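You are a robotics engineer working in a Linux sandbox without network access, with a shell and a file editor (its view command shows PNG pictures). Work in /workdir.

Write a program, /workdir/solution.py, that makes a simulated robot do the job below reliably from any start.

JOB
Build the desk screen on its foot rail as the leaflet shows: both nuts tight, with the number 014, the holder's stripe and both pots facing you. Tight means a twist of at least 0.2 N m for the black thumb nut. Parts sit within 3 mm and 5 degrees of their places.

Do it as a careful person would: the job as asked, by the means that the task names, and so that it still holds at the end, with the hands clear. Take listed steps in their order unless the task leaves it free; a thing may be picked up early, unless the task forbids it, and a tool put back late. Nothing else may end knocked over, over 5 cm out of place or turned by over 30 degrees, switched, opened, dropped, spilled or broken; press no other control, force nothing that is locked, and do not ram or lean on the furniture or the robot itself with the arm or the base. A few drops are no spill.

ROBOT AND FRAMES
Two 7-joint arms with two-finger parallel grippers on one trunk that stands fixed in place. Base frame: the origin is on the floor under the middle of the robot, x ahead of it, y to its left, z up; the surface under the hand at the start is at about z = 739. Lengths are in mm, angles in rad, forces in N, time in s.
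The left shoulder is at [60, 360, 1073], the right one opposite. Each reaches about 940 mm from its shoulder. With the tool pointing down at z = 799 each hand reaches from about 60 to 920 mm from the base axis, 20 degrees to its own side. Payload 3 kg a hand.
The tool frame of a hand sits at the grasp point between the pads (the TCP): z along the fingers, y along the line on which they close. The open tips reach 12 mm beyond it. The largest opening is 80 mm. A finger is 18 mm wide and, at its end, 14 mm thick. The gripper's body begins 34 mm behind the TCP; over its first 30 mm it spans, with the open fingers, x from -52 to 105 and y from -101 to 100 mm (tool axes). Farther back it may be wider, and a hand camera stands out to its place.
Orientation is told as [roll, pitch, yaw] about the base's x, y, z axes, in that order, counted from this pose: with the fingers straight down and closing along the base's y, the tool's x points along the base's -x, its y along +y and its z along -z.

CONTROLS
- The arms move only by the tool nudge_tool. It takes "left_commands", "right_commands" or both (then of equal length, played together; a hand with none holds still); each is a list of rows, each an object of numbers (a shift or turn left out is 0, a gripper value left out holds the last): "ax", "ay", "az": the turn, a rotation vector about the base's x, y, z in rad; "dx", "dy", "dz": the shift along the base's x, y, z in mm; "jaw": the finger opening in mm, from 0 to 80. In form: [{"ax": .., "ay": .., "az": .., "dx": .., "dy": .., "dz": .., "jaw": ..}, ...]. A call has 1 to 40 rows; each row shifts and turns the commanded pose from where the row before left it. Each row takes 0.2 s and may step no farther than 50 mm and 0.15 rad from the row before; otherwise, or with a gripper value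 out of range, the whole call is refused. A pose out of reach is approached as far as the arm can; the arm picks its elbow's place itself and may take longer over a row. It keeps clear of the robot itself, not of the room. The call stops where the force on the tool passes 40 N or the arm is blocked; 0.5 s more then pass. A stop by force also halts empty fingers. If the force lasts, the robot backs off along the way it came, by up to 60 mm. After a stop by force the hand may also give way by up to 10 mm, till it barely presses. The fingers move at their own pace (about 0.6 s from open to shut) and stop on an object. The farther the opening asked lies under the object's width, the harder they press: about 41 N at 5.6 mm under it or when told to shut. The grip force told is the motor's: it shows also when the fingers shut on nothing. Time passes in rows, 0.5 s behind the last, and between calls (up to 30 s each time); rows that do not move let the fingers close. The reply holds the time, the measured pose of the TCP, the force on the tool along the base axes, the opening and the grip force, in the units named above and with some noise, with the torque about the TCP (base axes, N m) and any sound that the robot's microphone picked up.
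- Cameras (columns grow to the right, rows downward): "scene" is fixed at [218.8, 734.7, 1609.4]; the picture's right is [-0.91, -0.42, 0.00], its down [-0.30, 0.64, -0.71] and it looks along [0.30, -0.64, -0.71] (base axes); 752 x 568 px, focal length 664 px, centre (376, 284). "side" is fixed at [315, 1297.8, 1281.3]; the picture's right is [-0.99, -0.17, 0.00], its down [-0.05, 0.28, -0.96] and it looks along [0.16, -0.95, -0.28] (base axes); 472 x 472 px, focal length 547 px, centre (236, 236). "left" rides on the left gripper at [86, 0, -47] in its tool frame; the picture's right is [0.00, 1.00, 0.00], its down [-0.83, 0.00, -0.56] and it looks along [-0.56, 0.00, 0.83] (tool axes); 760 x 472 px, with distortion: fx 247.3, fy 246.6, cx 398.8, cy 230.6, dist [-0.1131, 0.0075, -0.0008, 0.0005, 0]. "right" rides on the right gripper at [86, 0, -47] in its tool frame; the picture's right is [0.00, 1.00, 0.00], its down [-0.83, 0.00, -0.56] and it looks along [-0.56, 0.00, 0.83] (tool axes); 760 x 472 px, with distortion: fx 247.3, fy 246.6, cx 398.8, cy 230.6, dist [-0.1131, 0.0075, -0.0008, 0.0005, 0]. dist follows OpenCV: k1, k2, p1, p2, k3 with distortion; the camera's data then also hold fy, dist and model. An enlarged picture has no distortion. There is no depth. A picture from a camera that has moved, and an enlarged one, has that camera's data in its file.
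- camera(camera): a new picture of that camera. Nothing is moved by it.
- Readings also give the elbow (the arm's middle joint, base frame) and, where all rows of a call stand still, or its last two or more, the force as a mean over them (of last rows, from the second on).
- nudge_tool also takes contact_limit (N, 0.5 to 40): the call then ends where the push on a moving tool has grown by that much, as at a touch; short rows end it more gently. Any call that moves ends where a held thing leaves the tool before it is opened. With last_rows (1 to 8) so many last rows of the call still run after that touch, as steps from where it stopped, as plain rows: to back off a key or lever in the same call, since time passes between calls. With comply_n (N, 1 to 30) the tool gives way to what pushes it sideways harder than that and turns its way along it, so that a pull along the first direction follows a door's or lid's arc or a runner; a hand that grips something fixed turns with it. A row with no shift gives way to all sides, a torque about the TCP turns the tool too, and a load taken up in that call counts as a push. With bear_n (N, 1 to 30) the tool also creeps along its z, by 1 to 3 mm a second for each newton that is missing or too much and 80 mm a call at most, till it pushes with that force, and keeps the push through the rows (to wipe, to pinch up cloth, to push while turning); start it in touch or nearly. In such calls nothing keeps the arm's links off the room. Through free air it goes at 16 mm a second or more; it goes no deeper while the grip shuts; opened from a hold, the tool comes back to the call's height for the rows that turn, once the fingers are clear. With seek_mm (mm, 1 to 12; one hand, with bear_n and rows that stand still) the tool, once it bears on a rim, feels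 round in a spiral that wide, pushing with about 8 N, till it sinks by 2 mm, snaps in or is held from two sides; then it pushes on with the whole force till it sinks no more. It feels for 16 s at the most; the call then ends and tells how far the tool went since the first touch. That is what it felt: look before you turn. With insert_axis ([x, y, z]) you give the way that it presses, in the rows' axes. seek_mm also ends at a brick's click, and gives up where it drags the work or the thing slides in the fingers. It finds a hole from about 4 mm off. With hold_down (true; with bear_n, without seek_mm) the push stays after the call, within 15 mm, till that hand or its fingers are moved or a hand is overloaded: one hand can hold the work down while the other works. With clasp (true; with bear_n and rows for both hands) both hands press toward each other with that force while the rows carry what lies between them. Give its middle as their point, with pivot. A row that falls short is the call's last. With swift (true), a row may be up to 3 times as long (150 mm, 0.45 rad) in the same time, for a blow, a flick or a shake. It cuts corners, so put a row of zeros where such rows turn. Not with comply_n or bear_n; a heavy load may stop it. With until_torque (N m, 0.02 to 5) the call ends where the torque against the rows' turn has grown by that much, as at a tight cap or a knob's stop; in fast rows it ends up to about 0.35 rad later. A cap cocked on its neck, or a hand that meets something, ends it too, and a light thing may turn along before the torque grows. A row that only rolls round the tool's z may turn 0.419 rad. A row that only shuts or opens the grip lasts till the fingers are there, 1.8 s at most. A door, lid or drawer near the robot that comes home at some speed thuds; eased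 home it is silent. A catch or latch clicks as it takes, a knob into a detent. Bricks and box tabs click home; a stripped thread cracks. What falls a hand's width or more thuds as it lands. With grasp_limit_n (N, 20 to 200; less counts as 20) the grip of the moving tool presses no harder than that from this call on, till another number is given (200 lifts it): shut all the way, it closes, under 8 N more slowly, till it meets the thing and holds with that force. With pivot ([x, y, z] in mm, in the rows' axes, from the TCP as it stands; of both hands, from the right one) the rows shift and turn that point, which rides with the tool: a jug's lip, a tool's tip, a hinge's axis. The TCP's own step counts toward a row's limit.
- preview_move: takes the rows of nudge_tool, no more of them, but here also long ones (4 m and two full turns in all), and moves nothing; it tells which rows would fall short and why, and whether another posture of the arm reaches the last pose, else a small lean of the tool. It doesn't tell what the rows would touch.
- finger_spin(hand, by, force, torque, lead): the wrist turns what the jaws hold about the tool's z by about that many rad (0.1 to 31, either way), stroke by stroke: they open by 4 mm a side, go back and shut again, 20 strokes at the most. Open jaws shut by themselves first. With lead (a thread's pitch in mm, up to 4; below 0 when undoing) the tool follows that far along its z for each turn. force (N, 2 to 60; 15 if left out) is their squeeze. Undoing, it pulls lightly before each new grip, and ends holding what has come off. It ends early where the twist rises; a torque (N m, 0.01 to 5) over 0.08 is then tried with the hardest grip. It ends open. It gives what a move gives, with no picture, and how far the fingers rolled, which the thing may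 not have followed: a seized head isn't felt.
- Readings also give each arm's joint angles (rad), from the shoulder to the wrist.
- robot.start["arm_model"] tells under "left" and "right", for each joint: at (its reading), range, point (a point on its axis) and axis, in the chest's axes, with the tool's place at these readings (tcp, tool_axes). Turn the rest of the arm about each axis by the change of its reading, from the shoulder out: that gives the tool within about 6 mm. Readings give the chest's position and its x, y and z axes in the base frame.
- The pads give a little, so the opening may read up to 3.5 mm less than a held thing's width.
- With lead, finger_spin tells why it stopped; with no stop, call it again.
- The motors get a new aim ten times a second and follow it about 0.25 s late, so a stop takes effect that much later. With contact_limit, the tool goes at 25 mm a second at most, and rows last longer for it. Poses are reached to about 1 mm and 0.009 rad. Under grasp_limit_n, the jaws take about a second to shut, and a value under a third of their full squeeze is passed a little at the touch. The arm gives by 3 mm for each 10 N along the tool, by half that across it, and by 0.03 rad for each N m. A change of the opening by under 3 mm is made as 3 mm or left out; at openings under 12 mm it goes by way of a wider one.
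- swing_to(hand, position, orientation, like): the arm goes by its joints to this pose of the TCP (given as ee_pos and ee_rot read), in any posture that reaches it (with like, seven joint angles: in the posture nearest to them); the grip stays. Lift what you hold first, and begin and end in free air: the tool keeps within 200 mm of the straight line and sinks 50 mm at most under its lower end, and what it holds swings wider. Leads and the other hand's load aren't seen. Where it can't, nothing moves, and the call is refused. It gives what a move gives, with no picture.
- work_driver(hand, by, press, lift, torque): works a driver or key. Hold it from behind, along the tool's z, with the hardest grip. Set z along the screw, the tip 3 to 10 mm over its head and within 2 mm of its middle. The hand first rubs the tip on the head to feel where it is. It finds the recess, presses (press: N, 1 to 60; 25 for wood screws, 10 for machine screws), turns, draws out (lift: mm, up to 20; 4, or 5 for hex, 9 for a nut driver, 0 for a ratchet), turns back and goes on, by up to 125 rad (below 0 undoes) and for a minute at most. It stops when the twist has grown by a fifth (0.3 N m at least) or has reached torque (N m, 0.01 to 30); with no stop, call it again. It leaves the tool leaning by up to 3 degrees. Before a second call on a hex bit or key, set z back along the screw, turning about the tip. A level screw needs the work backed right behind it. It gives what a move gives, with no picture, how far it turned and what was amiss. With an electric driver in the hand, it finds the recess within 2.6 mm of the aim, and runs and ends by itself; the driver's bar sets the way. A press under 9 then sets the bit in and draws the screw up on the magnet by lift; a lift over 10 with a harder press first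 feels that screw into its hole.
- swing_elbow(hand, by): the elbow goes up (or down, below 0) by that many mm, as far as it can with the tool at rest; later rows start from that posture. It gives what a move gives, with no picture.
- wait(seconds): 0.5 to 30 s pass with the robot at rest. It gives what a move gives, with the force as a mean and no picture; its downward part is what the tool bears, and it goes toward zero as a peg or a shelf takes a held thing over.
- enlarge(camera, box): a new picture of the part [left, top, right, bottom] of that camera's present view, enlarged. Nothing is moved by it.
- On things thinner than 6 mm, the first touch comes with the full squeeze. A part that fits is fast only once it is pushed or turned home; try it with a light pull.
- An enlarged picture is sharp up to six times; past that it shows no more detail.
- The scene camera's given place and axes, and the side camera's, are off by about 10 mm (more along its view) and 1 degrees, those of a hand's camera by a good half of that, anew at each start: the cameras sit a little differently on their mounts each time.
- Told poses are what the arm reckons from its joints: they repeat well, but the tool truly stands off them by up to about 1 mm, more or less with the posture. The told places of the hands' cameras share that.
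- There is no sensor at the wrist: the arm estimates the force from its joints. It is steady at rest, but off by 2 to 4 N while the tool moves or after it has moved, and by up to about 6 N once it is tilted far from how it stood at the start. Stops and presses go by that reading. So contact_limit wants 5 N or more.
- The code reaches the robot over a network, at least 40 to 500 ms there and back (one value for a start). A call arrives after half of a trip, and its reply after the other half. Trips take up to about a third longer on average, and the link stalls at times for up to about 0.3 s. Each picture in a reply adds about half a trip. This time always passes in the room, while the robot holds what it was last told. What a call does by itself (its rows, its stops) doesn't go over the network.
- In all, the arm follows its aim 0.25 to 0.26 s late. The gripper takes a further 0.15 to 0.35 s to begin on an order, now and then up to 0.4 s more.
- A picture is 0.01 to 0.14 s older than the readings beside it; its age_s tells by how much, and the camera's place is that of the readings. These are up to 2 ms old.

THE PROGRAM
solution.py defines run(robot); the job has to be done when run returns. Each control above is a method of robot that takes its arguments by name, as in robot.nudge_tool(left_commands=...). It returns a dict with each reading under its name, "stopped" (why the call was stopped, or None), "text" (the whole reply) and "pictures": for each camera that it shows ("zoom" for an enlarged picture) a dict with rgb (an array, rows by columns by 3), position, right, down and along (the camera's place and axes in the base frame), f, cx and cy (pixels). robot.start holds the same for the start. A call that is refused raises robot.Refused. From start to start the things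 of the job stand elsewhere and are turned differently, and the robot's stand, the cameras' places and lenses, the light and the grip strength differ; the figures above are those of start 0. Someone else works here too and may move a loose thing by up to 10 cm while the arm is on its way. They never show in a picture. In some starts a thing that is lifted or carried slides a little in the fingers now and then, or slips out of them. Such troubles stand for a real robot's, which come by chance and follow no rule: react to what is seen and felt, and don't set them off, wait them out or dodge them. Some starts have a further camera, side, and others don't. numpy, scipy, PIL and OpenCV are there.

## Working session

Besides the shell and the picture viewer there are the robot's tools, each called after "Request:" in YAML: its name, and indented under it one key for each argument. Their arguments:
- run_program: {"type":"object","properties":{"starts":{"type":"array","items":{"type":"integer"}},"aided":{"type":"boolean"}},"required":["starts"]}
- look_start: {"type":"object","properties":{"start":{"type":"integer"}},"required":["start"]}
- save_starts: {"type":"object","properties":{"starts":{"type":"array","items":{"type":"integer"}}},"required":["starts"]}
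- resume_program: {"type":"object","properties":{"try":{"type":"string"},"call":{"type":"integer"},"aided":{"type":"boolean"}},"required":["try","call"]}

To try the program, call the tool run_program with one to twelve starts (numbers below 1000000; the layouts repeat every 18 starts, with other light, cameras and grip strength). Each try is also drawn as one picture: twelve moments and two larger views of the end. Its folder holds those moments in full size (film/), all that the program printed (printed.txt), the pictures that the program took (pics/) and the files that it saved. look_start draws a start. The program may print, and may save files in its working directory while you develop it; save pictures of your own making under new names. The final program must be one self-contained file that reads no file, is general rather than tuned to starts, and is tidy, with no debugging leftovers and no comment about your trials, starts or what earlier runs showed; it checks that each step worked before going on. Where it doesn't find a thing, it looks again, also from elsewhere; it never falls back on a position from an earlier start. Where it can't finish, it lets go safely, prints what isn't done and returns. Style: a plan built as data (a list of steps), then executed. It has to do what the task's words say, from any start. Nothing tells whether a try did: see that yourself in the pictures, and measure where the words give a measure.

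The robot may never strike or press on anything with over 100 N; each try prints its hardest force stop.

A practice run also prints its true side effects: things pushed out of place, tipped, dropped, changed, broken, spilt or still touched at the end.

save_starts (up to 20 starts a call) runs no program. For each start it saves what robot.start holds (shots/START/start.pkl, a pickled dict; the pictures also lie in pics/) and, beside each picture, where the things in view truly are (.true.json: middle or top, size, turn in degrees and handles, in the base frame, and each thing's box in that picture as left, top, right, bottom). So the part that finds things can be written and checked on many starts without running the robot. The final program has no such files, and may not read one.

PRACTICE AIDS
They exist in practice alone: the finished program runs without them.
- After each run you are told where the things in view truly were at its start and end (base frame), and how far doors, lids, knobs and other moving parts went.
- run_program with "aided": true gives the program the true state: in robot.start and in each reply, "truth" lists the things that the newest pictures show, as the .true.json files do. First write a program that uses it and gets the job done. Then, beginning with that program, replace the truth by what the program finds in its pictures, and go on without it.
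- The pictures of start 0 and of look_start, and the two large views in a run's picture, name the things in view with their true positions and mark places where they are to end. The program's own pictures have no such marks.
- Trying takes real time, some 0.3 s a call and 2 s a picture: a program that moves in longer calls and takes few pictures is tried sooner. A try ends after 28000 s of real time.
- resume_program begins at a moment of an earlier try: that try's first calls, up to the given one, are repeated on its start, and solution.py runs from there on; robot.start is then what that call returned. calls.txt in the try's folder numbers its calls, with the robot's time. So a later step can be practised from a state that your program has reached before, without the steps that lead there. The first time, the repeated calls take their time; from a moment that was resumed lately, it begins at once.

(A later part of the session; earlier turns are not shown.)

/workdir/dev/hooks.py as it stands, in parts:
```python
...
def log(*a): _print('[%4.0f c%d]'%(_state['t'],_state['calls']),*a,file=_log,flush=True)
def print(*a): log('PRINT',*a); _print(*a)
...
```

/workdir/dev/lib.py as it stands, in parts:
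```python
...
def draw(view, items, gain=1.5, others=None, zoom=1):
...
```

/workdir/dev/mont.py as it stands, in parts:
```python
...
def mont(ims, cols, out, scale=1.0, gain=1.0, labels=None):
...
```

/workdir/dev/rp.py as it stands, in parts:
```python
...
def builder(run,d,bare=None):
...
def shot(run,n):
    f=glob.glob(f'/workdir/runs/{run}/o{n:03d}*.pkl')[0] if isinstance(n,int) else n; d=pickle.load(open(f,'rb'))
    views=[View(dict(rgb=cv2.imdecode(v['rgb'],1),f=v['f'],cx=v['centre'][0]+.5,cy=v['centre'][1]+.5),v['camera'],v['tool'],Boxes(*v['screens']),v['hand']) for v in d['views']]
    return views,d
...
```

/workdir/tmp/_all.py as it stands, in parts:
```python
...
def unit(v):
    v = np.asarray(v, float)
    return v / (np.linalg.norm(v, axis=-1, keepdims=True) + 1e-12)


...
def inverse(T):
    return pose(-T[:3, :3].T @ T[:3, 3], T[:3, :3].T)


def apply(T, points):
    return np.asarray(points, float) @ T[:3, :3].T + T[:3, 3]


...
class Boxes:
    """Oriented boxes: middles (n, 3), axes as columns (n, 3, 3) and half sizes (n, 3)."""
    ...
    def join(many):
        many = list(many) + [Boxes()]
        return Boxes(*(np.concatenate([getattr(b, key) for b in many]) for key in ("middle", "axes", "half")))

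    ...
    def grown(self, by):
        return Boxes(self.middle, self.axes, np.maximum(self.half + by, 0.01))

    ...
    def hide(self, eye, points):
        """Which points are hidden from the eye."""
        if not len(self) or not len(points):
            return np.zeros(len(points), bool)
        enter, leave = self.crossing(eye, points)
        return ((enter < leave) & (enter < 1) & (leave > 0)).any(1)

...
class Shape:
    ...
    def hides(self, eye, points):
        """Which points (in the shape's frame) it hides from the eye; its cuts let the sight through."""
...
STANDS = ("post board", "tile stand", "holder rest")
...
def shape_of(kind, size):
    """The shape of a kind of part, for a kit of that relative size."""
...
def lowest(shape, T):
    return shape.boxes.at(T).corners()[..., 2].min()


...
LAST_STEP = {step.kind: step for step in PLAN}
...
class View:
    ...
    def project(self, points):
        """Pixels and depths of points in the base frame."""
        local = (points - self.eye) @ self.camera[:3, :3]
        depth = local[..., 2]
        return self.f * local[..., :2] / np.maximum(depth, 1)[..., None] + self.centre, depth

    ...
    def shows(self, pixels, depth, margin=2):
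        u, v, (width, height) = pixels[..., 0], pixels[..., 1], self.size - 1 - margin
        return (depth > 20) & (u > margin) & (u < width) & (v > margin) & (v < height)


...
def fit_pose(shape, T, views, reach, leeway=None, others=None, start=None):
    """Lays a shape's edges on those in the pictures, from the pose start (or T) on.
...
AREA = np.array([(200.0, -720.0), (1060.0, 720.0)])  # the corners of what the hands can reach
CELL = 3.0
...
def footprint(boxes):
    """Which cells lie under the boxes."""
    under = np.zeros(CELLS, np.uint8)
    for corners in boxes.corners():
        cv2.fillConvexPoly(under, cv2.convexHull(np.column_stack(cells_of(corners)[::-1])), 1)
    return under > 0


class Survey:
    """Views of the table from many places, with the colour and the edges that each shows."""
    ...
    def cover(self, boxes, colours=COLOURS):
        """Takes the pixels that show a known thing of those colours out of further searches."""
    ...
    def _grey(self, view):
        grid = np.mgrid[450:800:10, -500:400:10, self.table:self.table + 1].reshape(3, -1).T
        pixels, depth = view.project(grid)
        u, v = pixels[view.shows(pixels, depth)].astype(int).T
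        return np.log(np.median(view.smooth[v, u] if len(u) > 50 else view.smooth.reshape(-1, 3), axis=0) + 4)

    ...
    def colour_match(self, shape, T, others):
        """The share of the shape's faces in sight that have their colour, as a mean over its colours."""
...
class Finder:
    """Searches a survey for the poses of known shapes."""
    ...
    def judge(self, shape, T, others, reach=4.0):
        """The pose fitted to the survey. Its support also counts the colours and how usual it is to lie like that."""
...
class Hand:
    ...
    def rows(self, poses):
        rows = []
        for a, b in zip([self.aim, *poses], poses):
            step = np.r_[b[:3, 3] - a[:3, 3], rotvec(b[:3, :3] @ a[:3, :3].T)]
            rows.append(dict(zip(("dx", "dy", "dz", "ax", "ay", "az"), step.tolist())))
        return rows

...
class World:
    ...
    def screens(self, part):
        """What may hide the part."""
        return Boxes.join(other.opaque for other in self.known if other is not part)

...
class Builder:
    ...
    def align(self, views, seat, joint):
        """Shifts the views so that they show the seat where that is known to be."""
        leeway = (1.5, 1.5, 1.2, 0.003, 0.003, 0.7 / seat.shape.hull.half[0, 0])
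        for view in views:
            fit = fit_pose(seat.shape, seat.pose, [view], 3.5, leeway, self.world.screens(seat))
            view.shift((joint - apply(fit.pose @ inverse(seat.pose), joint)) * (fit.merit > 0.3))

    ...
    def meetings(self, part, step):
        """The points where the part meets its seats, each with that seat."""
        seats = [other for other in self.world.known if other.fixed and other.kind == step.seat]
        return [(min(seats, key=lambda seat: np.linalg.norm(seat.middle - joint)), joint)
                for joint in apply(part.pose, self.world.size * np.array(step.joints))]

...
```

```bash
cd /workdir/dev; cat > t1.py <<'P'
from rp import *
run='037_start103'
ims=[]
for n in (67,71):
    views,d=shot(run,n); b=builder(run,d['world']); w=b.world
    part=[p for p in w.parts if p.kind=='caddy'][0]; step=LAST_STEP['caddy']
    print('greys',np.exp(w.greys)-4)
    scr=w.screens(part)
    if n==71: b.align(views,*b.meetings(part,step)[0])
    sv=Survey(views,w.table,w.greys)
    f=fit_pose(part.shape,part.pose,views,4,(2,2,2,.03,.03,.03),scr)
    print(n,'support',f.support,'n',f.samples,'colour',sv.colour_match(part.shape,f.pose,scr),[fit_pose(part.shape,f.pose,[v],3.5,(2,2,2,.01,.01,.01),scr).support for v in views])
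    pal=np.array([(128,128,128),(60,140,200),(0,0,0),(255,0,0),(0,255,0),(0,128,255),(255,255,255)],np.uint8)
    print(GREY,WOOD,BLACK,BLUE,GREEN,ORANGE)
    ims.append(np.hstack([pal[l] for l in sv.labels]+[np.repeat(np.clip((t[...,0]-t[...,1])*255,0,255).astype(np.uint8)[...,None],3,2) for t in sv.tones]))
    for v,t in zip(views,sv.tones):
        px,_=v.project(apply(f.pose,part.shape.faces[:,:3])); px=px.astype(int); x=t[px[:,1],px[:,0]]
        print(' r-g',np.percentile(x[:,0]-x[:,1],[5,25,50,75,95]),'g-b',np.percentile(x[:,1]-x[:,2],[5,25,50,75,95]))
cv2.imwrite('../tmp/v.jpg',cv2.resize(np.vstack(ims),None,fx=.45,fy=.45))
P
python3 t1.py; grep -n "def pot" -A22 src/25_parts.py | head -50; grep -n "caddy" src/25_parts.py
```

```text
greys [[82.67 68.56 56.87]
 [80.64 67.61 54.5 ]]
67 support 0.7200760042833546 n 1026 colour 0.6401548645135514 [np.float64(0.6325202914844431), np.float64(0.8101782196580781)]
0 1 2 3 4 5
 r-g [0.22 0.41 0.44 0.57 0.87] g-b [0.27 0.79 1.   1.13 1.53]
 r-g [0.31 0.4  0.43 0.46 0.57] g-b [0.41 0.83 0.92 1.02 1.14]
greys [[82.67 68.56 56.87]
 [80.64 67.61 54.5 ]]
71 support 0.6669735051635158 n 1001 colour 0.4411380167614092 [np.float64(0.7071690082967441), np.float64(0.6959365909851852)]
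0 1 2 3 4 5
 r-g [0.33 0.41 0.43 0.5  0.72] g-b [0.3  0.83 1.02 1.26 1.41]
 r-g [0.19 0.35 0.46 0.63 0.9 ] g-b [0.2  0.33 0.7  1.   1.56]
32:    def pot(top, colour):
33-        return dict(blocks=[((-28, -21.8, 0), (28, 21.8, top), (1, 1, 4.7), colour),
34-                            ((-10, 21.8, top - 4), (10, 30, top), 0, colour),
35-                            ((-9.7, 26.8, top - HOOK), (9.7, 29.8, top - 4), 0.6, colour)],
36-                    cuts=[((-25.3, -19.3, 3), (25.3, 19.3, top))])
37-
38-    def stroke(x0, z0, x1, z1):
39-        a, b = np.array([(x0, -3 / size, z0), (x1, -3 / size, z1)])
40-        side = 1.9 * unit(np.cross(b - a, Y))
41-        return np.array([a - side, b - side, b + side, a + side]), -Y, GREY
42-
43-    stripe = np.array([(-55.3, -11.9, 4.2), (55.3, -11.9, 4.2), (55.3, -11.9, 9.7), (-55.3, -11.9, 9.7)])
44-    plans = {
45-        "foot rail": dict(blocks=[((-223.6, -16.1, 0), (223.6, 16.1, RAIL_TOP), 1.6, GREY)]
46-                          + [((k * SPIGOT_X - 5.85, -5.85, RAIL_TOP), (k * SPIGOT_X + 5.85, 5.85, SPIGOT_TOP),
47-                              1.5, BLACK) for k in SIDES]
48-                          + [((k * 223.6, -11.9, 0), (k * 245.5, 11.9, 2.5), 0, GREY) for k in SIDES]),
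49-        "post": dict(blocks=[((-16, -12, 0), (16, 12, POST_TOP), 1, GREY)],
50-                     cuts=[((k * 9.1, -6.4, 0), (k * 16, 6.4, POST_TOP)) for k in SIDES],
51-                     rods=[(0, 0, POST_TOP, STUD_TOP, 2.8, GREY)], perch=12),
52-        "stud": dict(rods=[(0, 0, POST_TOP + TOP_RAIL_TOP, STUD_TOP, 2.8, GREY)]),
53-        "panel": dict(blocks=[((-195.6, -6.05, 0), (195.6, 6.05, PANEL_TOP), 1, WOOD)], perch=8),
54-        "pocket rail": dict(blocks=[((-195.6, -6, 0), (195.6, 6, POCKET_RAIL_TOP), 1.1, GREY)]
8:POTS = {"caddy": (-POCKET_X, 38.0, ORANGE), "cup": (POCKET_X, 75.0, GREEN)}
21:         "caddy": (*FACES, unit((0, -14, 8))),
```

View /workdir/tmp/v.jpg

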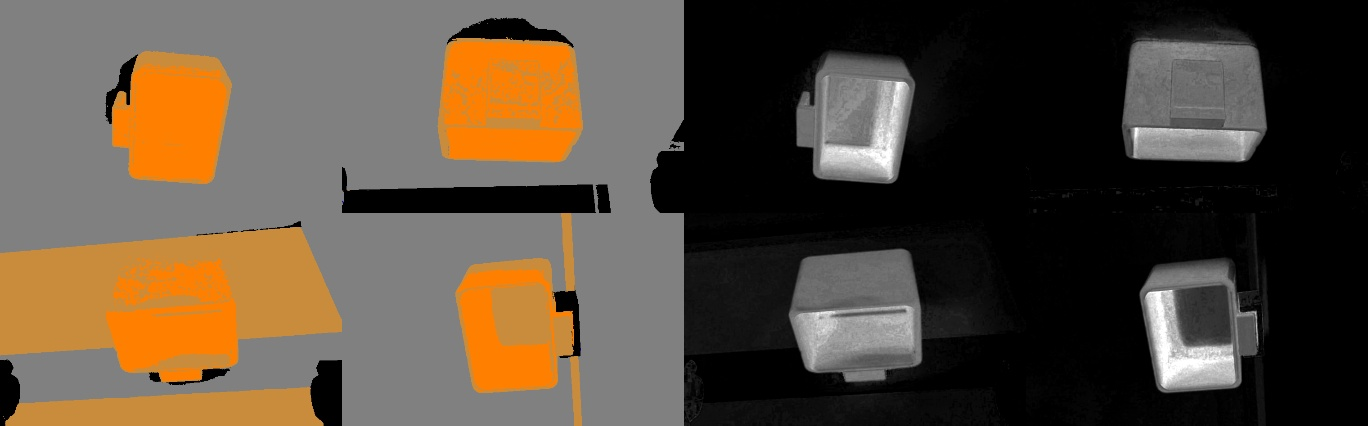

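```bash
cd /workdir/dev; cat > t2.py <<'P'
from rp import *
import re
seen=set(); out={}
for run in sorted(glob.glob('/workdir/runs/0[23]*_start*'),reverse=True):
    r=os.path.basename(run); s=int(r.split('start')[1])
    if s in seen or not os.path.exists(run+'/first.pkl'): continue
    row={}
    for kind in ('caddy','cup','panel','holder'):
        fs=sorted(glob.glob(run+'/o*_study%s.pkl'%kind))
        for f in fs[:2]:
            try: views,d=shot(r,f)
            except Exception as e: continue
            if 'after' not in d: continue
            a=d['after']; sh=shape_of(kind,a['size'])
            cands=[T for k,T,m,fx in a['parts']+d['world']['parts'] if k==kind and T is not None]
            if not cands: continue
            T=min(cands,key=lambda T:np.linalg.norm(views[0].project(apply(T,sh.middle))[0]-views[0].centre)//20)
            xs=[]
            for v in views:
                t=np.log(v.smooth+4)-a['greys'][v.hand]; P=apply(T,sh.faces[:,:3]); N=sh.faces[:,3:6]@T[:3,:3].T
                px,dd=v.project(P); ok=v.shows(px,dd)&((unit(v.eye-P)*N).sum(1)>.3)&(sh.faces[:,6]==sh.faces[0,6])&~sh.hides(apply(inverse(T),v.eye),sh.faces[:,:3])
                px=px[ok].astype(int); xs.append(t[px[:,1],px[:,0]])
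            row.setdefault(kind,[]).append(np.concatenate(xs))
    if row: seen.add(s); out[r]=row
pickle.dump(out,open('../tmp/cols.pkl','wb'))
def stat(kind,f,name):
    v=[(np.percentile(f(np.concatenate(row[kind])),[15,50,85]),r) for r,row in out.items() if kind in row and len(np.concatenate(row[kind]))]
    v.sort(key=lambda x:x[0][1]); print(kind,name,len(v)); 
    for x in v[:4]+[v[len(v)//2]]+v[-4:]: print('   ',*x)
stat('caddy',lambda x:x[:,0]-x[:,1],'r-g >.42')
stat('panel',lambda x:x[:,0]-x[:,1],'r-g')
stat('panel',lambda x:x[:,2]-x[:,0],'b-r <-.2')
stat('cup',lambda x:x[:,0]-x[:,1],'r-g <-.33')
stat('cup',lambda x:x[:,2]-x[:,1],'b-g <0')
stat('holder',lambda x:x[:,2]-x[:,1],'b-g >.25')
stat('holder',lambda x:x[:,1],'g <-.3')
P
time python3 t2.py
```

```text
caddy r-g >.42 76
    [0.38 0.42 0.47] 037_start103
    [0.41 0.45 0.49] 033_start67
    [0.38 0.45 0.5 ] 028_start25
    [0.37 0.46 0.48] 028_start35
    [0.54 0.59 0.62] 033_start75
    [0.68 0.7  0.74] 027_start20
    [0.61 0.7  0.77] 034_start83
    [0.73 0.78 0.86] 035_start81
    [0.47 1.05 1.36] 033_start72
panel r-g 89
    [0.05 0.07 0.08] 029_start42
    [0.05 0.07 0.09] 024_start0
    [0.06 0.08 0.1 ] 034_start85
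    [0.07 0.08 0.1 ] 029_start44
    [0.12 0.13 0.16] 032_start57
    [0.18 0.21 0.23] 032_start59
    [0.18 0.22 0.24] 033_start74
    [0.21 0.24 0.26] 030_start37
    [0.16 0.24 0.29] 030_start41
panel b-r <-.2 89
    [-0.92 -0.87 -0.69] 037_start103
    [-1.1  -0.81 -0.5 ] 034_start86
    [-0.95 -0.79 -0.6 ] 032_start50
    [-0.93 -0.78 -0.45] 032_start60
    [-0.53 -0.5  -0.42] 028_start30
    [-0.36 -0.33 -0.25] 035_start101
    [-0.43 -0.31 -0.19] 029_start40
    [-0.35 -0.31 -0.26] 030_start38
    [-0.4  -0.31 -0.24] 028_start34
cup r-g <-.33 76
    [-0.98 -0.84 -0.46] 030_start36
    [-0.97 -0.82 -0.66] 035_start100
    [-0.88 -0.81 -0.57] 033_start75
    [-0.89 -0.81 -0.65] 033_start70
    [-0.72 -0.68 -0.6 ] 032_start66
    [-0.62 -0.53 -0.42] 035_start87
    [-0.58 -0.52 -0.44] 029_start45
    [-0.55 -0.43 -0.21] 028_start24
    [0.08 0.11 0.13] 032_start57
cup b-g <0 76
    [-0.84 -0.72 -0.44] 035_start94
    [-0.74 -0.7  -0.5 ] 033_start74
    [-0.8 -0.7 -0.6] 028_start29
    [-0.8  -0.67 -0.58] 024_start1
    [-0.52 -0.43 -0.3 ] 027_start26
    [-0.41 -0.26 -0.22] 030_start49
    [-0.33 -0.26 -0.17] 034_start80
    [-0.28 -0.25 -0.15] 032_start62
    [-0.25 -0.23 -0.16] 032_start57
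holder b-g >.25 87
    [0.16 0.29 0.37] 033_start73
    [0.19 0.33 0.47] 030_start48
    [0.22 0.35 0.49] 024_start4
    [0.27 0.36 0.47] 034_start82
    [0.37 0.5  0.65] 024_start1
    [0.39 0.65 0.72] 032_start50
    [0.48 0.66 0.72] 035_start95
    [0.32 0.71 0.77] 033_start77
    [0.55 0.73 0.88] 030_start41
holder g <-.3 87
    [-1.66 -1.42 -0.97] 032_start57
    [-1.67 -1.4  -0.89] 030_start47
    [-1.85 -1.4  -0.89] 035_start92
    [-1.79 -1.4  -0.66] 034_start90
    [-1.27 -0.97 -0.25] 032_start61
    [-0.83 -0.65 -0.42] 030_start46
    [-1.32 -0.64 -0.25] 033_start73
    [-1.26 -0.51 -0.08] 024_start4
    [-0.99 -0.47 -0.04] 032_start66
real	0m21.985s
user	0m17.557s
sys	0m0.555s
```

```bash
cd /workdir; python3 - <<'P'
import re,itertools
L=[l.split() for l in open('runs/036_start113/calls.txt')]
s=''.join({'nudge_tool':'n','enlarge':'E','swing_to':'s','camera':'C','finger_spin':'F'}.get(l[3],'?') for l in L)
for i in range(0,500,100): print(i,s[i:i+100])
P
ls runs/036_start113/pics | grep png | sed -n '1,4p;80,100p' | tr '\n' ' '; cat dev/src/50_world.py; cat dev/mont.py
```

```text
0 nnEEEEEEnEEnEEnEEnEEnEEnEEnnEEnEEnEEnEEnEEnEEnEEnssssnEsnEnsnEnnnnnnssnssssnEsssnEEnnssssnEnnnEnnnnn
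100 nssnssnEsnEnsnEnnnnnnssnssnEnssssssssnEEnnsssssssssnEnnnEnnnnnnssnssnEssnEnssnnsssnEnnnnnnssnnnnnnns
200 snEnssnEnsssnssnEnnnnnnssnnnnnnssnEssnEnsssnnsssnEnnnnnnssnssnEnsssnEEnnnnnssnssssnEsnEnsnEnnnnnnssn
300 ssnEnssnEnssnEnsssnEnnnEnnnnnnnssnsssnEssnEnsnEnnnnnnssnssnEssnEnsnEnssnEnnnEnnnnnnsssnEsnEssnnEEnEE
400 nEEnEEnEEnEEnEEnnEEnEEnEEnEEnEEnEEnEEnnEEnEEnEEnEEnEEnEEnEEnnEEnEEnEEnEEnEEnEEnEEnssssnEssnEssnnEEnE
000_left.png 000_right.png 000_scene.png 000_side.png 418_zoom.png 430_zoom.png 433_zoom.png 438_zoom.png 439_zoom.png 441_zoom.png 442_zoom.png 444_zoom.png 445_zoom.png 447_zoom.png 448_zoom.png 450_zoom.png 451_zoom.png 453_zoom.png 454_zoom.png 456_zoom.png 457_zoom.png 461_zoom.png 462_zoom.png 464_zoom.png 465_zoom.png # ---------------------------------------------------------------- what is where

KIT = ("top rail", "pocket rail", "nut", "nut", "cup", "caddy", "panel", "panel", "post", "post", "holder",
       "tile 4", "tile 0", "tile 1")  # in the order in which they are looked for
LEAST_MERIT = {**dict.fromkeys(TILES, 0.1), **dict.fromkeys(LONG, 0.24), **dict.fromkeys(STANDS, 0.28)}


class World:
    """The table, the foot rail and the parts, as last seen. A part that isn't found has no pose."""

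    def __init__(self):
        self.table, self.size, self.foot = 739.0, 1.0, None
        self.parts, self.leaflets, self.bare, self.greys = [], Boxes(), None, None

    @property
    def known(self):
        return [part for part in self.parts if part.pose is not None]

    @property
    def loose(self):
        return [part for part in self.known if part.kind in KIT and not part.fixed]

    def obstacles(self, without=()):
        top = Boxes.spanning([(*AREA[0] - (0, 300), self.table - 80), (*AREA[1] + 300, self.table)])
        return Boxes.join([top, self.leaflets.grown((25, 3, 15))] + [p.boxes for p in self.known if p not in without])

    def screens(self, part):
        """What may hide the part."""
        return Boxes.join(other.opaque for other in self.known if other is not part)

    def take_stock(self, views):
        """Searches a survey's views for all that isn't built in yet."""
        survey = Survey(views, self.table)
        finder, first = Finder(survey), self.foot is None
        if first and not self._find_foot_rail(finder):
            return
        survey.cover(self.leaflets)
        earlier = [(part.kind, part.pose) for part in self.known if not part.fixed]
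        for part in self.known:
            if part.fixed:
                survey.cover(part.boxes, part.shape.faces[:, 6])
            else:
                part.pose = None
        for part in self.parts:
            if part.pose is None:
                fit = finder.find(part, self.known, [T for kind, T in earlier if kind == part.kind])
                part.merit = fit.merit
                if fit.merit > LEAST_MERIT.get(part.kind, 0.16):
                    part.pose = fit.pose
                    survey.cover(part.boxes, part.shape.faces[:, 6])
                if first and part.kind in ("pocket rail", "holder"):
                    self._adjust(survey)
        self.greys = survey.greys
        self.bare = survey.bare_table(Boxes.join(part.boxes for part in self.loose if part.kind != "panel"))

    def _find_foot_rail(self, finder):
        T, self.size, merit = finder.find_foot_rail()
        if merit > 0.25:
            self.parts = [Part(kind, shape_of(kind, self.size)) for kind in ("foot rail", *KIT, *STANDS)]
            self.foot = self.parts[0]
            self.foot.pose, self.foot.fixed, self.table = T, True, T[2, 3]
            self._adjust(finder.survey)
            self.leaflets = finder.find_leaflets()
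        return self.foot is not None

    def _adjust(self, survey):
        flat = [part for part in self.known if part.kind in ("foot rail", "top rail", "pocket rail", "nut", "post")
                and on_table(part.shape, part.pose, self.table, 0.5) is not None]
        self.size = adjust(survey.views, flat, self.size)
        self.table = survey.table = self.foot.pose[2, 3]
        for part in self.parts:
            part.shape = shape_of(part.kind, self.size)
import cv2, numpy as np, sys
def mont(ims, cols, out, scale=1.0, gain=1.0, labels=None):
    ims=[cv2.imread(i) if isinstance(i,str) else i for i in ims]
    ims=[cv2.cvtColor(i,cv2.COLOR_GRAY2BGR) if i.ndim==2 else i for i in ims]
    ims=[cv2.resize(i,None,fx=scale,fy=scale,interpolation=cv2.INTER_AREA if scale<1 else cv2.INTER_CUBIC) for i in ims]
    h=max(i.shape[0] for i in ims); w=max(i.shape[1] for i in ims)
    rows=(len(ims)+cols-1)//cols
    M=np.zeros((rows*h,cols*w,3),np.uint8)
    for k,i in enumerate(ims):
        y,x=k//cols*h,k%cols*w
        M[y:y+i.shape[0],x:x+i.shape[1]]=np.clip(i.astype(np.float32)*gain,0,255)
        if labels: cv2.putText(M,str(labels[k]),(x+4,y+16),0,0.5,(0,255,255),1)
    cv2.imwrite(out,M)
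if __name__=='__main__':
    import os
    mont(sys.argv[5:],int(sys.argv[2]),sys.argv[1],float(sys.argv[3]),float(sys.argv[4]),[os.path.basename(f)[:-4] for f in sys.argv[5:]])
```

```bash
cd /workdir; ls runs/036_start113/pics | grep png | sed -n '74,84p' | tr '\n' ' '; P=runs/036_start113/pics; python3 dev/mont.py tmp/v.jpg 2 0.8 1.4 $P/430_zoom.png $P/433_zoom.png $P/444_zoom.png $P/447_zoom.png
```

```text
382_zoom.png 387_zoom.png 400_zoom.png 404_zoom.png 409_zoom.png 414_zoom.png 418_zoom.png 430_zoom.png 433_zoom.png 438_zoom.png 439_zoom.png 
```

View /workdir/tmp/v.jpg

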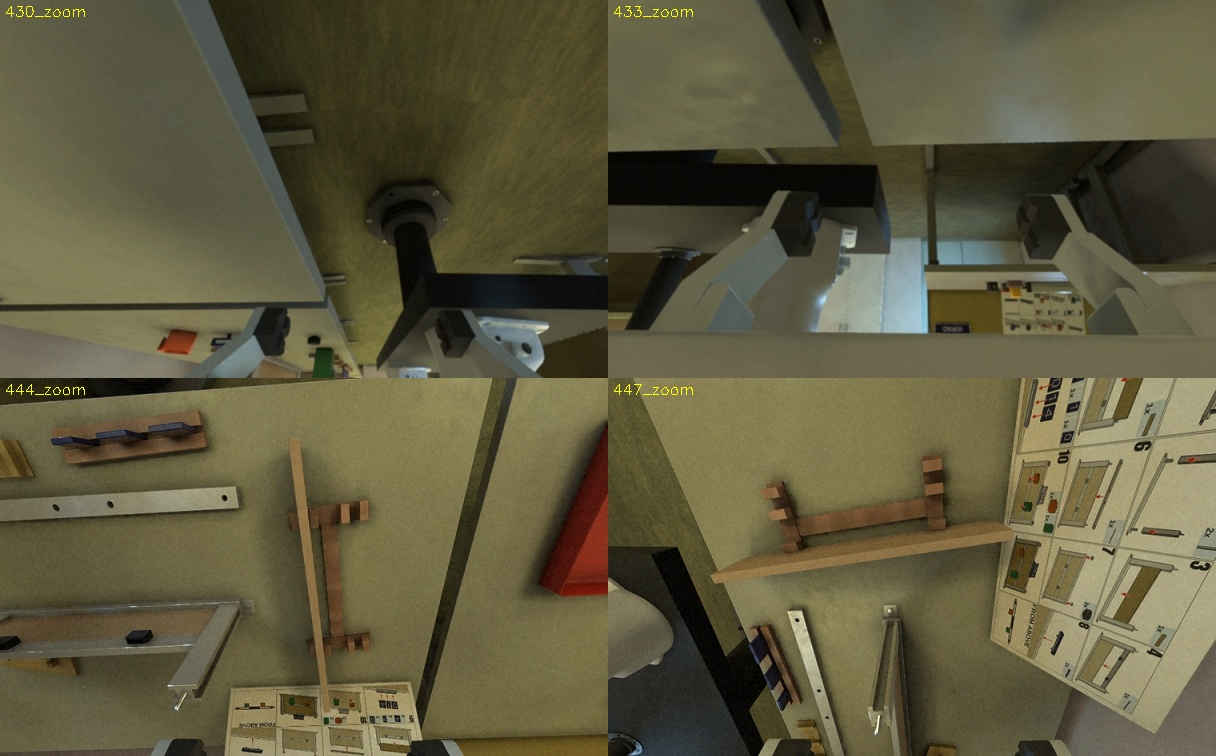

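```bash
cd /workdir/dev; grep -n "def snap" -A32 src/40_arm.py; cat det.py | head -60; python3 -c "
import json;d=json.load(open('../runs/036_start113/pics/444_zoom.json'));print(d)"; grep "survey o00" ../runs/037_start113/log.txt | cut -c1-420
```

```text
195:    def snap(self, box):
196-        picture = self.robot.enlarge(camera=self.name, box=[int(v) for v in box])["pictures"]["zoom"]
197-        self.pose = self.told_camera(picture) @ inverse(self.told_mount)
198-        own = hand_boxes(self.width)[:8].grown(1.0).at(self.pose)
199-        return View(picture, self.pose @ self.mount, self.pose, own, int(self.name == "right"))
200-
201-    def look(self, points, border=20.0):
202-        """An enlarged view that takes in the points and a border (mm) round them."""
203-        points = np.concatenate([points + k * border * way for way in (X, Y, Z) for k in SIDES])
204-        size = np.array(self.lens["rgb"].shape[1::-1])
205-        pixels = np.clip(self.pixels(points, self.pose), 0, size)
206-        extent = size * np.clip((np.ptp(pixels, axis=0) / size).max(), 1 / 6, 0.7)
207-        corner = np.clip((pixels.min(0) + pixels.max(0) - extent) / 2, 0, size - extent)
208-        return self.snap(np.r_[corner, corner + extent])
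209-
210-    def calibrate(self):
211-        """Finds how the camera truly sits on the hand, from the open fingers in its view."""
212-        if self.calibrated:
213-            return
214-        fingers = finger_lines(OPEN)
215-        ends = apply(self.pose, fingers.edges[:, :3])
216-        views = [self.look(half, 14) for half in np.split(ends, 2)]
217-        for view in views:
218-            view.screens, tool = Boxes(), view.tool
219-        shifts = np.mgrid[-14:15:3.5, -14:15:3.5, -30:31:5].reshape(3, -1).T
220-        shifts = shifts[np.argsort(np.linalg.norm(shifts * (1, 1, 0.5), axis=1))] @ views[0].camera[:3, :3].T
221-        best = Fit(tool)
222-        for batch in np.array_split(shifts, 12):
223-            fits = [fit_pose(fingers, tool, views, 2.5, (12, 12, 12, 0.001, 0.001, 0.001), start=shifted(tool, shift))
224-                    for shift in batch]
225-            fits = [fit_pose(fingers, tool, views, 1.5, (12, 12, 12, 0.02, 0.01, 0.02), start=fit.pose)
226-                    for fit in sorted(fits, key=lambda fit: -fit.support)[:4]]
227-            best = max(best, *fits, key=lambda fit: fit.support)
from sv import *
NAMES={'post':'grooved post','panel':'cloth panel','pocket rail':'pocket rail','top rail':'top rail','nut':'black thumb nut','holder':'blue number holder','tile 0':'figure zero tile','tile 1':'figure one tile','tile 4':'figure four tile','cup':'green pen cup','caddy':'orange clip caddy'}
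def compare(tr,p):
    c=apply(p.pose,p.shape.hull.middle[0]); T=[t for t in tr if t['name']==NAMES.get(p.kind,p.kind)]
    if not T: return None
    t=min(T,key=lambda t:np.linalg.norm(c-t['centre']))
    tilt=np.degrees(np.arccos(np.clip(p.pose[2,2],-1,1))); yaw=np.degrees(np.arctan2(p.pose[1,0],p.pose[0,0])); per=360 if p.kind in ('pocket rail','holder','cup','caddy',*TILES) else 180
    dy=0 if p.kind=='nut' or abs(p.pose[2,0])>.9 else (yaw-t['yaw']+per/2)%per-per/2
    return np.linalg.norm(c-t['centre']),dy,tilt-t['tilt']
def run(n):
    t0=time.time(); V=survey(n); w=World(); w.take_stock(V); tr=truth(n); out=''
    s0=[t for t in tr if t['name']=='top rail'][0]['size'][0]/447; z0=min(t['foot_top_z'][0] for t in tr if 'nut' in t['name'])
    for p in w.parts[1:]:
        out+=' %s%.0f'%(p.kind[:2]+p.kind[-1]+':',100*p.merit)
        if p.pose is None: out+='[NONE]'; continue
        e=compare(tr,p)
        if e and (e[0]>4.5 or abs(e[1])>6 or abs(e[2])>6): out+='[BAD %.0f %.0f %.0f]'%e
    print('%d ds %.3f dz %.1f |'%(n,w.size-s0,w.table-z0),out,'leaf',len(w.leaflets),'t %.0f'%(time.time()-t0),flush=True)
    mont([draw(v,[(p.shape,p.pose) for p in w.known]) for v in V],3,f'/workdir/tmp/det{n}.png')
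    return V,w
if __name__=='__main__':
    for n in map(int,sys.argv[1:]): run(n)
{'position': [369.7, 500.8, 1224.6], 'right': [-0.0037, 1.0, -0.0048], 'down': [0.8283, 0.0057, 0.5604], 'along': [0.5604, -0.002, -0.8283], 'f': 343.8, 'cx': 378.5, 'cy': 353.0, 'age_s': 0.04}
[  28 c27] survey o000 size 1.060 table 742.0 [True, True] tol:51[408 161] pol:51[473 179] nut:53[ 378 -301] nut:47[ 502 -166] cup:42[549 -35] cay:46[ 671 -316] pal:58[526 590] pal!22 pot:47[ 480 -279] pot:42[745  20] hor:42[609 113] ti4:40[319 329] ti0:40[326 260] ti1:35[333 197] pod:42[688 -66] tid!20 hot:30[354  12]
[  84 c49] survey o001 size 1.060 table 742.0 [True, True] tol:46[408 161] pol:53[473 179] nut:61[ 378 -301] nut:56[ 502 -166] cup:43[549 -35] cay:47[ 671 -316] pal:50[526 590] pal!23 pot:53[ 480 -280] pot:45[744  20] hor:42[609 113] ti4:44[319 329] ti0:39[326 261] ti1:36[333 197] pod:41[688 -66] tid:36[326 260] hot:29[354  12]
[ 136 c71] survey o002 size 1.060 table 742.0 [True, True] tol:50[408 161] pol:50[473 179] nut:59[ 502 -166] nut:56[ 378 -301] cup:41[549 -35] cay:50[ 671 -316] pal:58[526 590] pal:25[537 516] pot:50[ 480 -280] pot:44[745  20] hor:46[609 113] ti4:41[318 329] ti0:41[326 260] ti1:34[332 197] pod:42[688 -66] tid:31[326 260] hot:29[354  21]
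[ 235 c119] survey o005 size 1.060 table 742.0 [True, True] tol:51[408 161] pol:51[473 179] nut:57[ 377 -301] nut:51[ 502 -166] cup:43[549 -35] cay:47[ 671 -316] pal:51[526 590] pal!18 pot:50[ 480 -280] pot:40[744  18] hor:42[609 113] ti4:40[319 329] ti0:45[326 260] ti1:42[332 197] pod:42[687 -66] tid:35[326 260] hot:32[354  12]
[ 288 c141] survey o006 size 1.060 table 742.0 [True, True] tol:48[408 161] pol:55[473 179] nut:57[ 377 -301] nut:54[ 502 -166] cup:45[549 -35] cay:47[ 671 -316] pal:54[526 590] pal!24 pot:52[ 480 -280] pot:45[744  18] hor:41[609 113] ti4:42[318 329] ti0:39[326 260] ti1:35[332 197] pod:41[687 -66] tid:34[326 260] hot:28[354  12]
[ 342 c163] survey o007 size 1.060 table 742.0 [True, True] tol:54[407 161] pol:48[473 179] nut:59[ 378 -301] nut:56[ 502 -166] cup:43[548 -35] cay:49[ 671 -316] pal:54[526 590] pal:28[537 516] pot:49[ 480 -280] pot:43[744  18] hor:45[608 113] ti4:40[318 329] ti0:40[326 261] ti1:35[332 197] pod:42[688 -66] tid:31[326 260] hot:29[354  12]
```

```bash
cd /workdir/dev; cat > t1.py <<'P'
from rp import *
run='037_start113'
views,d=shot(run,2); b=builder(run,d['after']); w=b.world
sv=Survey(views,w.table); 
part=[p for p in w.parts if p.kind=='panel'][1]; p0=[p for p in w.parts if p.kind=='panel'][0]
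print(part.pose, w.leaflets.middle,w.leaflets.half)
f=Finder(sv); scr=Boxes.join(p.opaque for p in w.known if p is not part and p.kind not in STANDS)
def rep(tag):
    g=f.judge(part.shape,part.pose,scr); print(tag,g.merit,sv.colour_match(part.shape,g.pose,scr),fit_pose(part.shape,part.pose,views,3,(1,1,1,.01,.01,.01),scr).support,lowest(part.shape,g.pose)-w.table)
rep('none'); sv.cover(w.leaflets); rep('leaf'); sv.cover(p0.boxes,p0.shape.faces[:,6]); rep('twin')
pal=np.array([(128,128,128),(60,140,200),(0,0,0),(255,0,0),(0,255,0),(0,60,255),(255,255,255)],np.uint8)
ks=[2,4,6]
mont([draw(views[k],[(part.shape,part.pose)]) for k in ks]+[(pal[sv.labels[k]]*(0.5+.5*sv.open[k][...,None])).astype(np.uint8) for k in ks],3,'../tmp/v.jpg',.6)
print(np.exp(sv.greys),[np.exp(sv._grey(v)).round() for v in views[::2]])
P
python3 t1.py
```

```text
[[  0.99  -0.15   0.   536.97]
 [  0.15   0.99  -0.   516.25]
 [ -0.     0.     1.   750.48]
 [  0.     0.     0.     1.  ]] [[852.15 560.22 879.3 ]] [[235.   16.  167.5]]
none 0.22215270662883707 0.32322192788241383 0.6960546118271322 8.479824000439521
leaf 0.22110394094875413 0.321696022255796 0.6960546118271322 8.479824000439521
twin 0.22532383022983862 0.32783576626153216 0.6960546118271322 8.479824000439521
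[[70.82 66.42 46.35]
 [78.69 74.38 51.91]] [array([67., 62., 43.], dtype=float32), array([70., 65., 46.], dtype=float32), array([67., 62., 43.], dtype=float32), array([73., 69., 47.], dtype=float32), array([76., 71., 49.], dtype=float32), array([78., 72., 50.], dtype=float32), array([71., 66., 46.], dtype=float32)]
```

View /workdir/tmp/v.jpg

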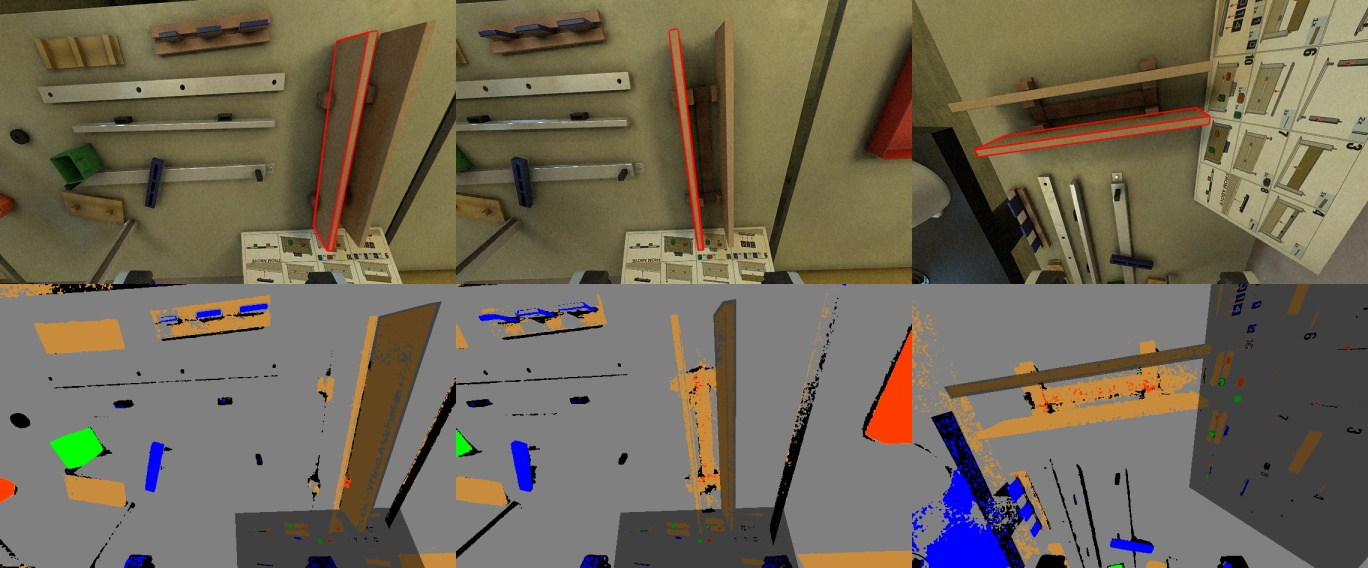

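```bash
cd /workdir/dev; cat > tones.py <<'P'
from rp import *
seen=set(); out={}
for run in sorted(glob.glob('/workdir/runs/0[23]*_start*'),reverse=True):
    r=os.path.basename(run); s=int(r.split('start')[1])
    fs=sorted(glob.glob(run+'/o00[0-2]_survey.pkl'))
    if s in seen or not fs or not os.path.exists(run+'/first.pkl'): continue
    fs=[f for k,f in enumerate(fs) if 'o00%d'%k in f]
    try:
        views,d=shot(r,fs[-1]); b=builder(r,d['after'])
    except Exception as e: print(r,e); continue
    seen.add(s); w=b.world; sv=Survey(views,w.table); rows=[]
    for part in w.known:
        sh,T=part.shape,part.pose; scr=w.screens(part); xs=[]
        P=apply(T,sh.faces[:,:3]); N=sh.faces[:,3:6]@T[:3,:3].T
        for k,v in enumerate(views):
            px,dd=v.project(P); sl=(unit(v.eye-P)*N).sum(1); ok=v.shows(px,dd)&(sl>.15)
            ok[ok]=~sh.hides(apply(inverse(T),v.eye),sh.faces[ok,:3]); ok[ok]=~scr.hide(v.eye,P[ok])
            q=(px[ok]+.5).astype(int); xs.append(np.c_[sv.tones[k][q[:,1],q[:,0]],sv.labels[k][q[:,1],q[:,0]],sh.faces[ok,6],sl[ok]])
        rows.append((part.kind,np.concatenate(xs).astype(np.float32)))
    free=~footprint(Boxes.join([p.boxes for p in w.known]+[w.leaflets]).grown(25)); P=np.argwhere(free)*CELL+AREA[0]; P=P[(P[:,0]>330)&(P[:,0]<780)&(abs(P[:,1])<480)][::37]; P=np.c_[P,np.full(len(P),w.table)]; xs=[]
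    scr=Boxes.join([p.boxes for p in w.known]).grown(5)
    for k,v in enumerate(views):
        px,dd=v.project(P); ok=v.shows(px,dd); ok[ok]=~scr.hide(v.eye,P[ok]); q=(px[ok]+.5).astype(int)
        xs.append(np.c_[sv.tones[k][q[:,1],q[:,0]],sv.labels[k][q[:,1],q[:,0]],np.zeros(len(q)),np.ones(len(q))])
    rows.append(('table',np.concatenate(xs).astype(np.float32)))
    out[r]=rows
pickle.dump(out,open('../tmp/tones.pkl','wb')); print(len(out))
P
time python3 tones.py; cat > t2.py <<'P'
import pickle,numpy as np
np.set_printoptions(precision=2,suppress=True,linewidth=170)
out=pickle.load(open('../tmp/tones.pkl','rb'))
def stat(kinds,col,f,name):
    v=np.array([np.percentile(f(*x[x[:,4]==col,:3].T),[20,50,80]) for r,rows in out.items() for k,x in rows if k in kinds and (x[:,4]==col).sum()>10])
    print('%-28s %-5s n%3d'%(kinds[0]+str(col),name,len(v)),' p20',np.percentile(v[:,0],[0,3,50]),' p50',np.percentile(v[:,1],[0,3,50,97,100]),' p80',np.percentile(v[:,2],[50,97,100]))
for kinds,col in ((('caddy',),5),(('panel',),1),(('post board','tile stand','holder seat'),1),(('table',),0),(('post',),0),(('top rail','pocket rail','foot rail'),0),(('cup',),4),(('holder',),3),(('tile 0','tile 1','tile 4'),3),(('nut',),2)):
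    stat(kinds,col,lambda r,g,b:r-g,'r-g'); stat(kinds,col,lambda r,g,b:r-b,'r-b')
    if col in(2,3): stat(kinds,col,lambda r,g,b:b-g,'b-g'); stat(kinds,col,lambda r,g,b:g,'g')
    v=np.sort([np.average(x[x[:,4]==col,3]==col,weights=x[x[:,4]==col,5]) for r,rows in out.items() for k,x in rows if k in kinds and (x[:,4]==col).sum()>10]); print('    match',v[:8],np.median(v))
P
python3 t2.py
```

```text
90
caddy5                       r-g   n 90  p20 [0.21 0.24 0.38]  p50 [0.4  0.42 0.54 0.7  0.81]  p80 [0.61 0.77 0.9 ]
caddy5                       r-b   n 90  p20 [0.32 0.42 0.67]  p50 [0.74 0.78 1.22 1.94 1.97]  p80 [1.52 2.42 2.54]
    match [0.47 0.56 0.57 0.61 0.63 0.63 0.64 0.65] 0.805411320303567
panel1                       r-g   n180  p20 [0.02 0.04 0.1 ]  p50 [0.05 0.06 0.12 0.21 0.23]  p80 [0.16 0.26 0.29]
panel1                       r-b   n180  p20 [0.06 0.21 0.39]  p50 [0.1  0.29 0.46 0.75 0.86]  p80 [0.59 1.   1.13]
    match [0.32 0.43 0.61 0.69 0.73 0.8  0.82 0.82] 0.9949960137809217
post board1                  r-g   n180  p20 [-0.02  0.08  0.14]  p50 [-0.01  0.11  0.17  0.25  0.29]  p80 [0.19 0.28 0.36]
post board1                  r-b   n180  p20 [0.09 0.21 0.38]  p50 [0.22 0.28 0.46 0.71 0.97]  p80 [0.54 0.83 1.15]
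    match [0.44 0.69 0.7  0.73 0.77 0.78 0.78 0.78] 0.9527189956175968
table0                       r-g   n 90  p20 [-0.06 -0.04 -0.02]  p50 [-0.03 -0.02 -0.01  0.    0.01]  p80 [0.01 0.09 0.15]
table0                       r-b   n 90  p20 [-0.1  -0.08 -0.03]  p50 [-0.04 -0.03 -0.01  0.01  0.02]  p80 [0.02 0.26 0.45]
    match [0.7  0.71 0.72 0.74 0.74 0.76 0.77 0.77] 0.9633869852962949
post0                        r-g   n180  p20 [-0.1  -0.06 -0.03]  p50 [-0.09 -0.05 -0.01  0.03  0.04]  p80 [0.01 0.05 0.08]
post0                        r-b   n180  p20 [-0.24 -0.17 -0.07]  p50 [-0.2  -0.13 -0.03  0.05  0.09]  p80 [0.02 0.1  0.12]
    match [0.73 0.84 0.85 0.86 0.88 0.88 0.89 0.89] 0.9688779659024995
top rail0                    r-g   n270  p20 [-0.07 -0.06 -0.03]  p50 [-0.05 -0.04 -0.01  0.02  0.04]  p80 [0.   0.04 0.07]
top rail0                    r-b   n270  p20 [-0.19 -0.12 -0.06]  p50 [-0.14 -0.08 -0.03  0.04  0.07]  p80 [0.01 0.1  0.14]
    match [0.62 0.67 0.67 0.7  0.7  0.71 0.72 0.72] 0.9291977431684842
cup4                         r-g   n 90  p20 [-0.92 -0.9  -0.77]  p50 [-0.78 -0.77 -0.65 -0.5  -0.45]  p80 [-0.37 -0.21 -0.05]
cup4                         r-b   n 90  p20 [-0.54 -0.46 -0.28]  p50 [-0.41 -0.33 -0.17  0.01  0.04]  p80 [-0.06  0.08  0.15]
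    match [0.66 0.7  0.73 0.75 0.75 0.75 0.79 0.81] 0.8780888677035976
holder3                      r-g   n 89  p20 [-0.26 -0.25 -0.15]  p50 [-0.2  -0.18 -0.1  -0.05 -0.04]  p80 [-0.05  0.    0.05]
holder3                      r-b   n 89  p20 [-1.05 -0.97 -0.71]  p50 [-0.95 -0.83 -0.55 -0.4  -0.27]  p80 [-0.39 -0.13 -0.06]
holder3                      b-g   n 89  p20 [0.06 0.13 0.33]  p50 [0.24 0.33 0.45 0.68 0.77]  p80 [0.59 0.75 0.85]
holder3                      g     n 89  p20 [-1.86 -1.72 -1.34]  p50 [-1.54 -1.32 -1.   -0.79 -0.72]  p80 [-0.74 -0.46 -0.41]
    match [0.57 0.68 0.69 0.72 0.73 0.75 0.76 0.77] 0.9233631197899468
tile 03                      r-g   n270  p20 [-0.13 -0.11 -0.06]  p50 [-0.08 -0.04  0.02  0.08  0.12]  p80 [0.11 0.18 0.21]
tile 03                      r-b   n270  p20 [-0.78 -0.67 -0.5 ]  p50 [-0.59 -0.51 -0.31 -0.17 -0.13]  p80 [-0.07  0.11  0.26]
tile 03                      b-g   n270  p20 [-0.08  0.02  0.15]  p50 [0.19 0.23 0.34 0.49 0.56]  p80 [0.47 0.63 0.68]
tile 03                      g     n270  p20 [-1.85 -1.67 -1.47]  p50 [-1.54 -1.46 -1.08 -0.78 -0.71]  p80 [-0.55 -0.28 -0.13]
    match [0.31 0.36 0.36 0.38 0.38 0.39 0.39 0.39] 0.5772947842388079
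nut2                         r-g   n170  p20 [-0.17 -0.12 -0.06]  p50 [-0.13 -0.08 -0.01  0.04  0.07]  p80 [0.04 0.1  0.13]
nut2                         r-b   n170  p20 [-0.25 -0.22 -0.11]  p50 [-0.15 -0.13 -0.04  0.06  0.1 ]  p80 [0.05 0.17 0.2 ]
nut2                         b-g   n170  p20 [-0.17 -0.15 -0.04]  p50 [-0.1  -0.06  0.03  0.11  0.14]  p80 [0.08 0.16 0.22]
nut2                         g     n170  p20 [-2.59 -2.44 -2.03]  p50 [-2.12 -1.99 -1.64 -1.24 -1.14]  p80 [-1.3  -0.97 -0.9 ]
    match [0.81 0.88 0.89 0.9  0.9  0.91 0.91 0.91] 1.0
real	0m55.056s
user	0m52.602s
sys	0m0.390s
```

```bash
cd /workdir/dev; cat > t2.py <<'P'
import pickle,numpy as np
np.set_printoptions(precision=2,suppress=True,linewidth=170)
out=pickle.load(open('../tmp/tones.pkl','rb'))
def ev(name,green,orange,blue,wood):
    print(name)
    def lab(x):
        r,g,b=x[:,:3].T
        return np.select([green(r,g,b),orange(r,g,b),blue(r,g,b),x[:,3]==2,wood(r,g,b)],[4,5,3,2,1],0)
    for kinds,col in ((('caddy',),5),(('panel',),1),(('post board','tile stand','holder seat'),1),(('table',),0),(('post',),0),(('top rail','pocket rail','foot rail'),0),(('cup',),4),(('holder',),3),(('tile 0','tile 1','tile 4'),3),(('tile 0','tile 1','tile 4','holder'),0),(('nut',),2),(('foot rail','pocket rail'),2)):
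        v=sorted((np.average(lab(x[x[:,4]==col])==col,weights=x[x[:,4]==col,5]),r[9:]) for r,rows in out.items() for k,x in rows if k in kinds and (x[:,4]==col).sum()>10)
        print('   %-12s'%(kinds[0]+str(col)),np.array([a for a,_ in v[:5]]),'%.2f'%v[len(v)//2][0],v[0][1],v[1][1])
G=lambda r,g,b:(r-g<-.33)&(b<g); O=lambda r,g,b:r-g>.42; B=lambda r,g,b:(b-g>.25)&(b-r>.3)&(g<-.3); W=lambda r,g,b:b-r<-.2
ev('old',G,O,B,W)
ev('new',lambda r,g,b:(g-r>.25)&(g-b>.03),lambda r,g,b:r-g+.1*(r-b)>.42,lambda r,g,b:(b-g>.22)&(b-r>.25)&(g<-.25),lambda r,g,b:(r-b>.2)|((r-g>.1)&(r>b)))
P
python3 t2.py
```

```text
old
   caddy5       [0.47 0.56 0.57 0.61 0.63] 0.81 67 25
   panel1       [0.32 0.43 0.61 0.69 0.73] 1.00 113 100
   post board1  [0.44 0.69 0.7  0.73 0.77] 0.95 113 69
   table0       [0.7  0.71 0.72 0.74 0.74] 0.96 52 70
   post0        [0.73 0.84 0.85 0.86 0.88] 0.97 57 93
   top rail0    [0.62 0.67 0.67 0.7  0.7 ] 0.93 67 95
   cup4         [0.66 0.7  0.73 0.75 0.75] 0.88 22 34
   holder3      [0.57 0.68 0.69 0.72 0.73] 0.92 93 57
   tile 03      [0.31 0.36 0.36 0.38 0.38] 0.58 73 73
   tile 00      [0.   0.03 0.04] 0.03 14 0
   nut2         [0.81 0.88 0.89 0.9  0.9 ] 1.00 56 30
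   foot rail2   [0.59 0.6  0.69 0.71 0.71] 0.92 67 113
new
   caddy5       [0.72 0.74 0.75 0.75 0.76] 0.87 52 93
   panel1       [0.43 0.46 0.69 0.73 0.73] 0.99 100 113
   post board1  [0.61 0.73 0.76 0.77 0.78] 0.96 41 113
   table0       [0.7  0.71 0.71 0.73 0.74] 0.96 52 39
   post0        [0.73 0.83 0.84 0.85 0.85] 0.97 57 77
   top rail0    [0.61 0.67 0.67 0.7  0.7 ] 0.93 67 95
   cup4         [0.68 0.79 0.8  0.82 0.82] 0.92 22 64
   holder3      [0.6  0.71 0.72 0.75 0.76] 0.95 93 57
   tile 03      [0.39 0.4  0.44 0.44 0.45] 0.64 73 73
   tile 00      [0.   0.03 0.04] 0.03 14 0
   nut2         [0.73 0.79 0.83 0.88 0.89] 1.00 56 56
   foot rail2   [0.59 0.6  0.69 0.69 0.71] 0.92 67 113
```

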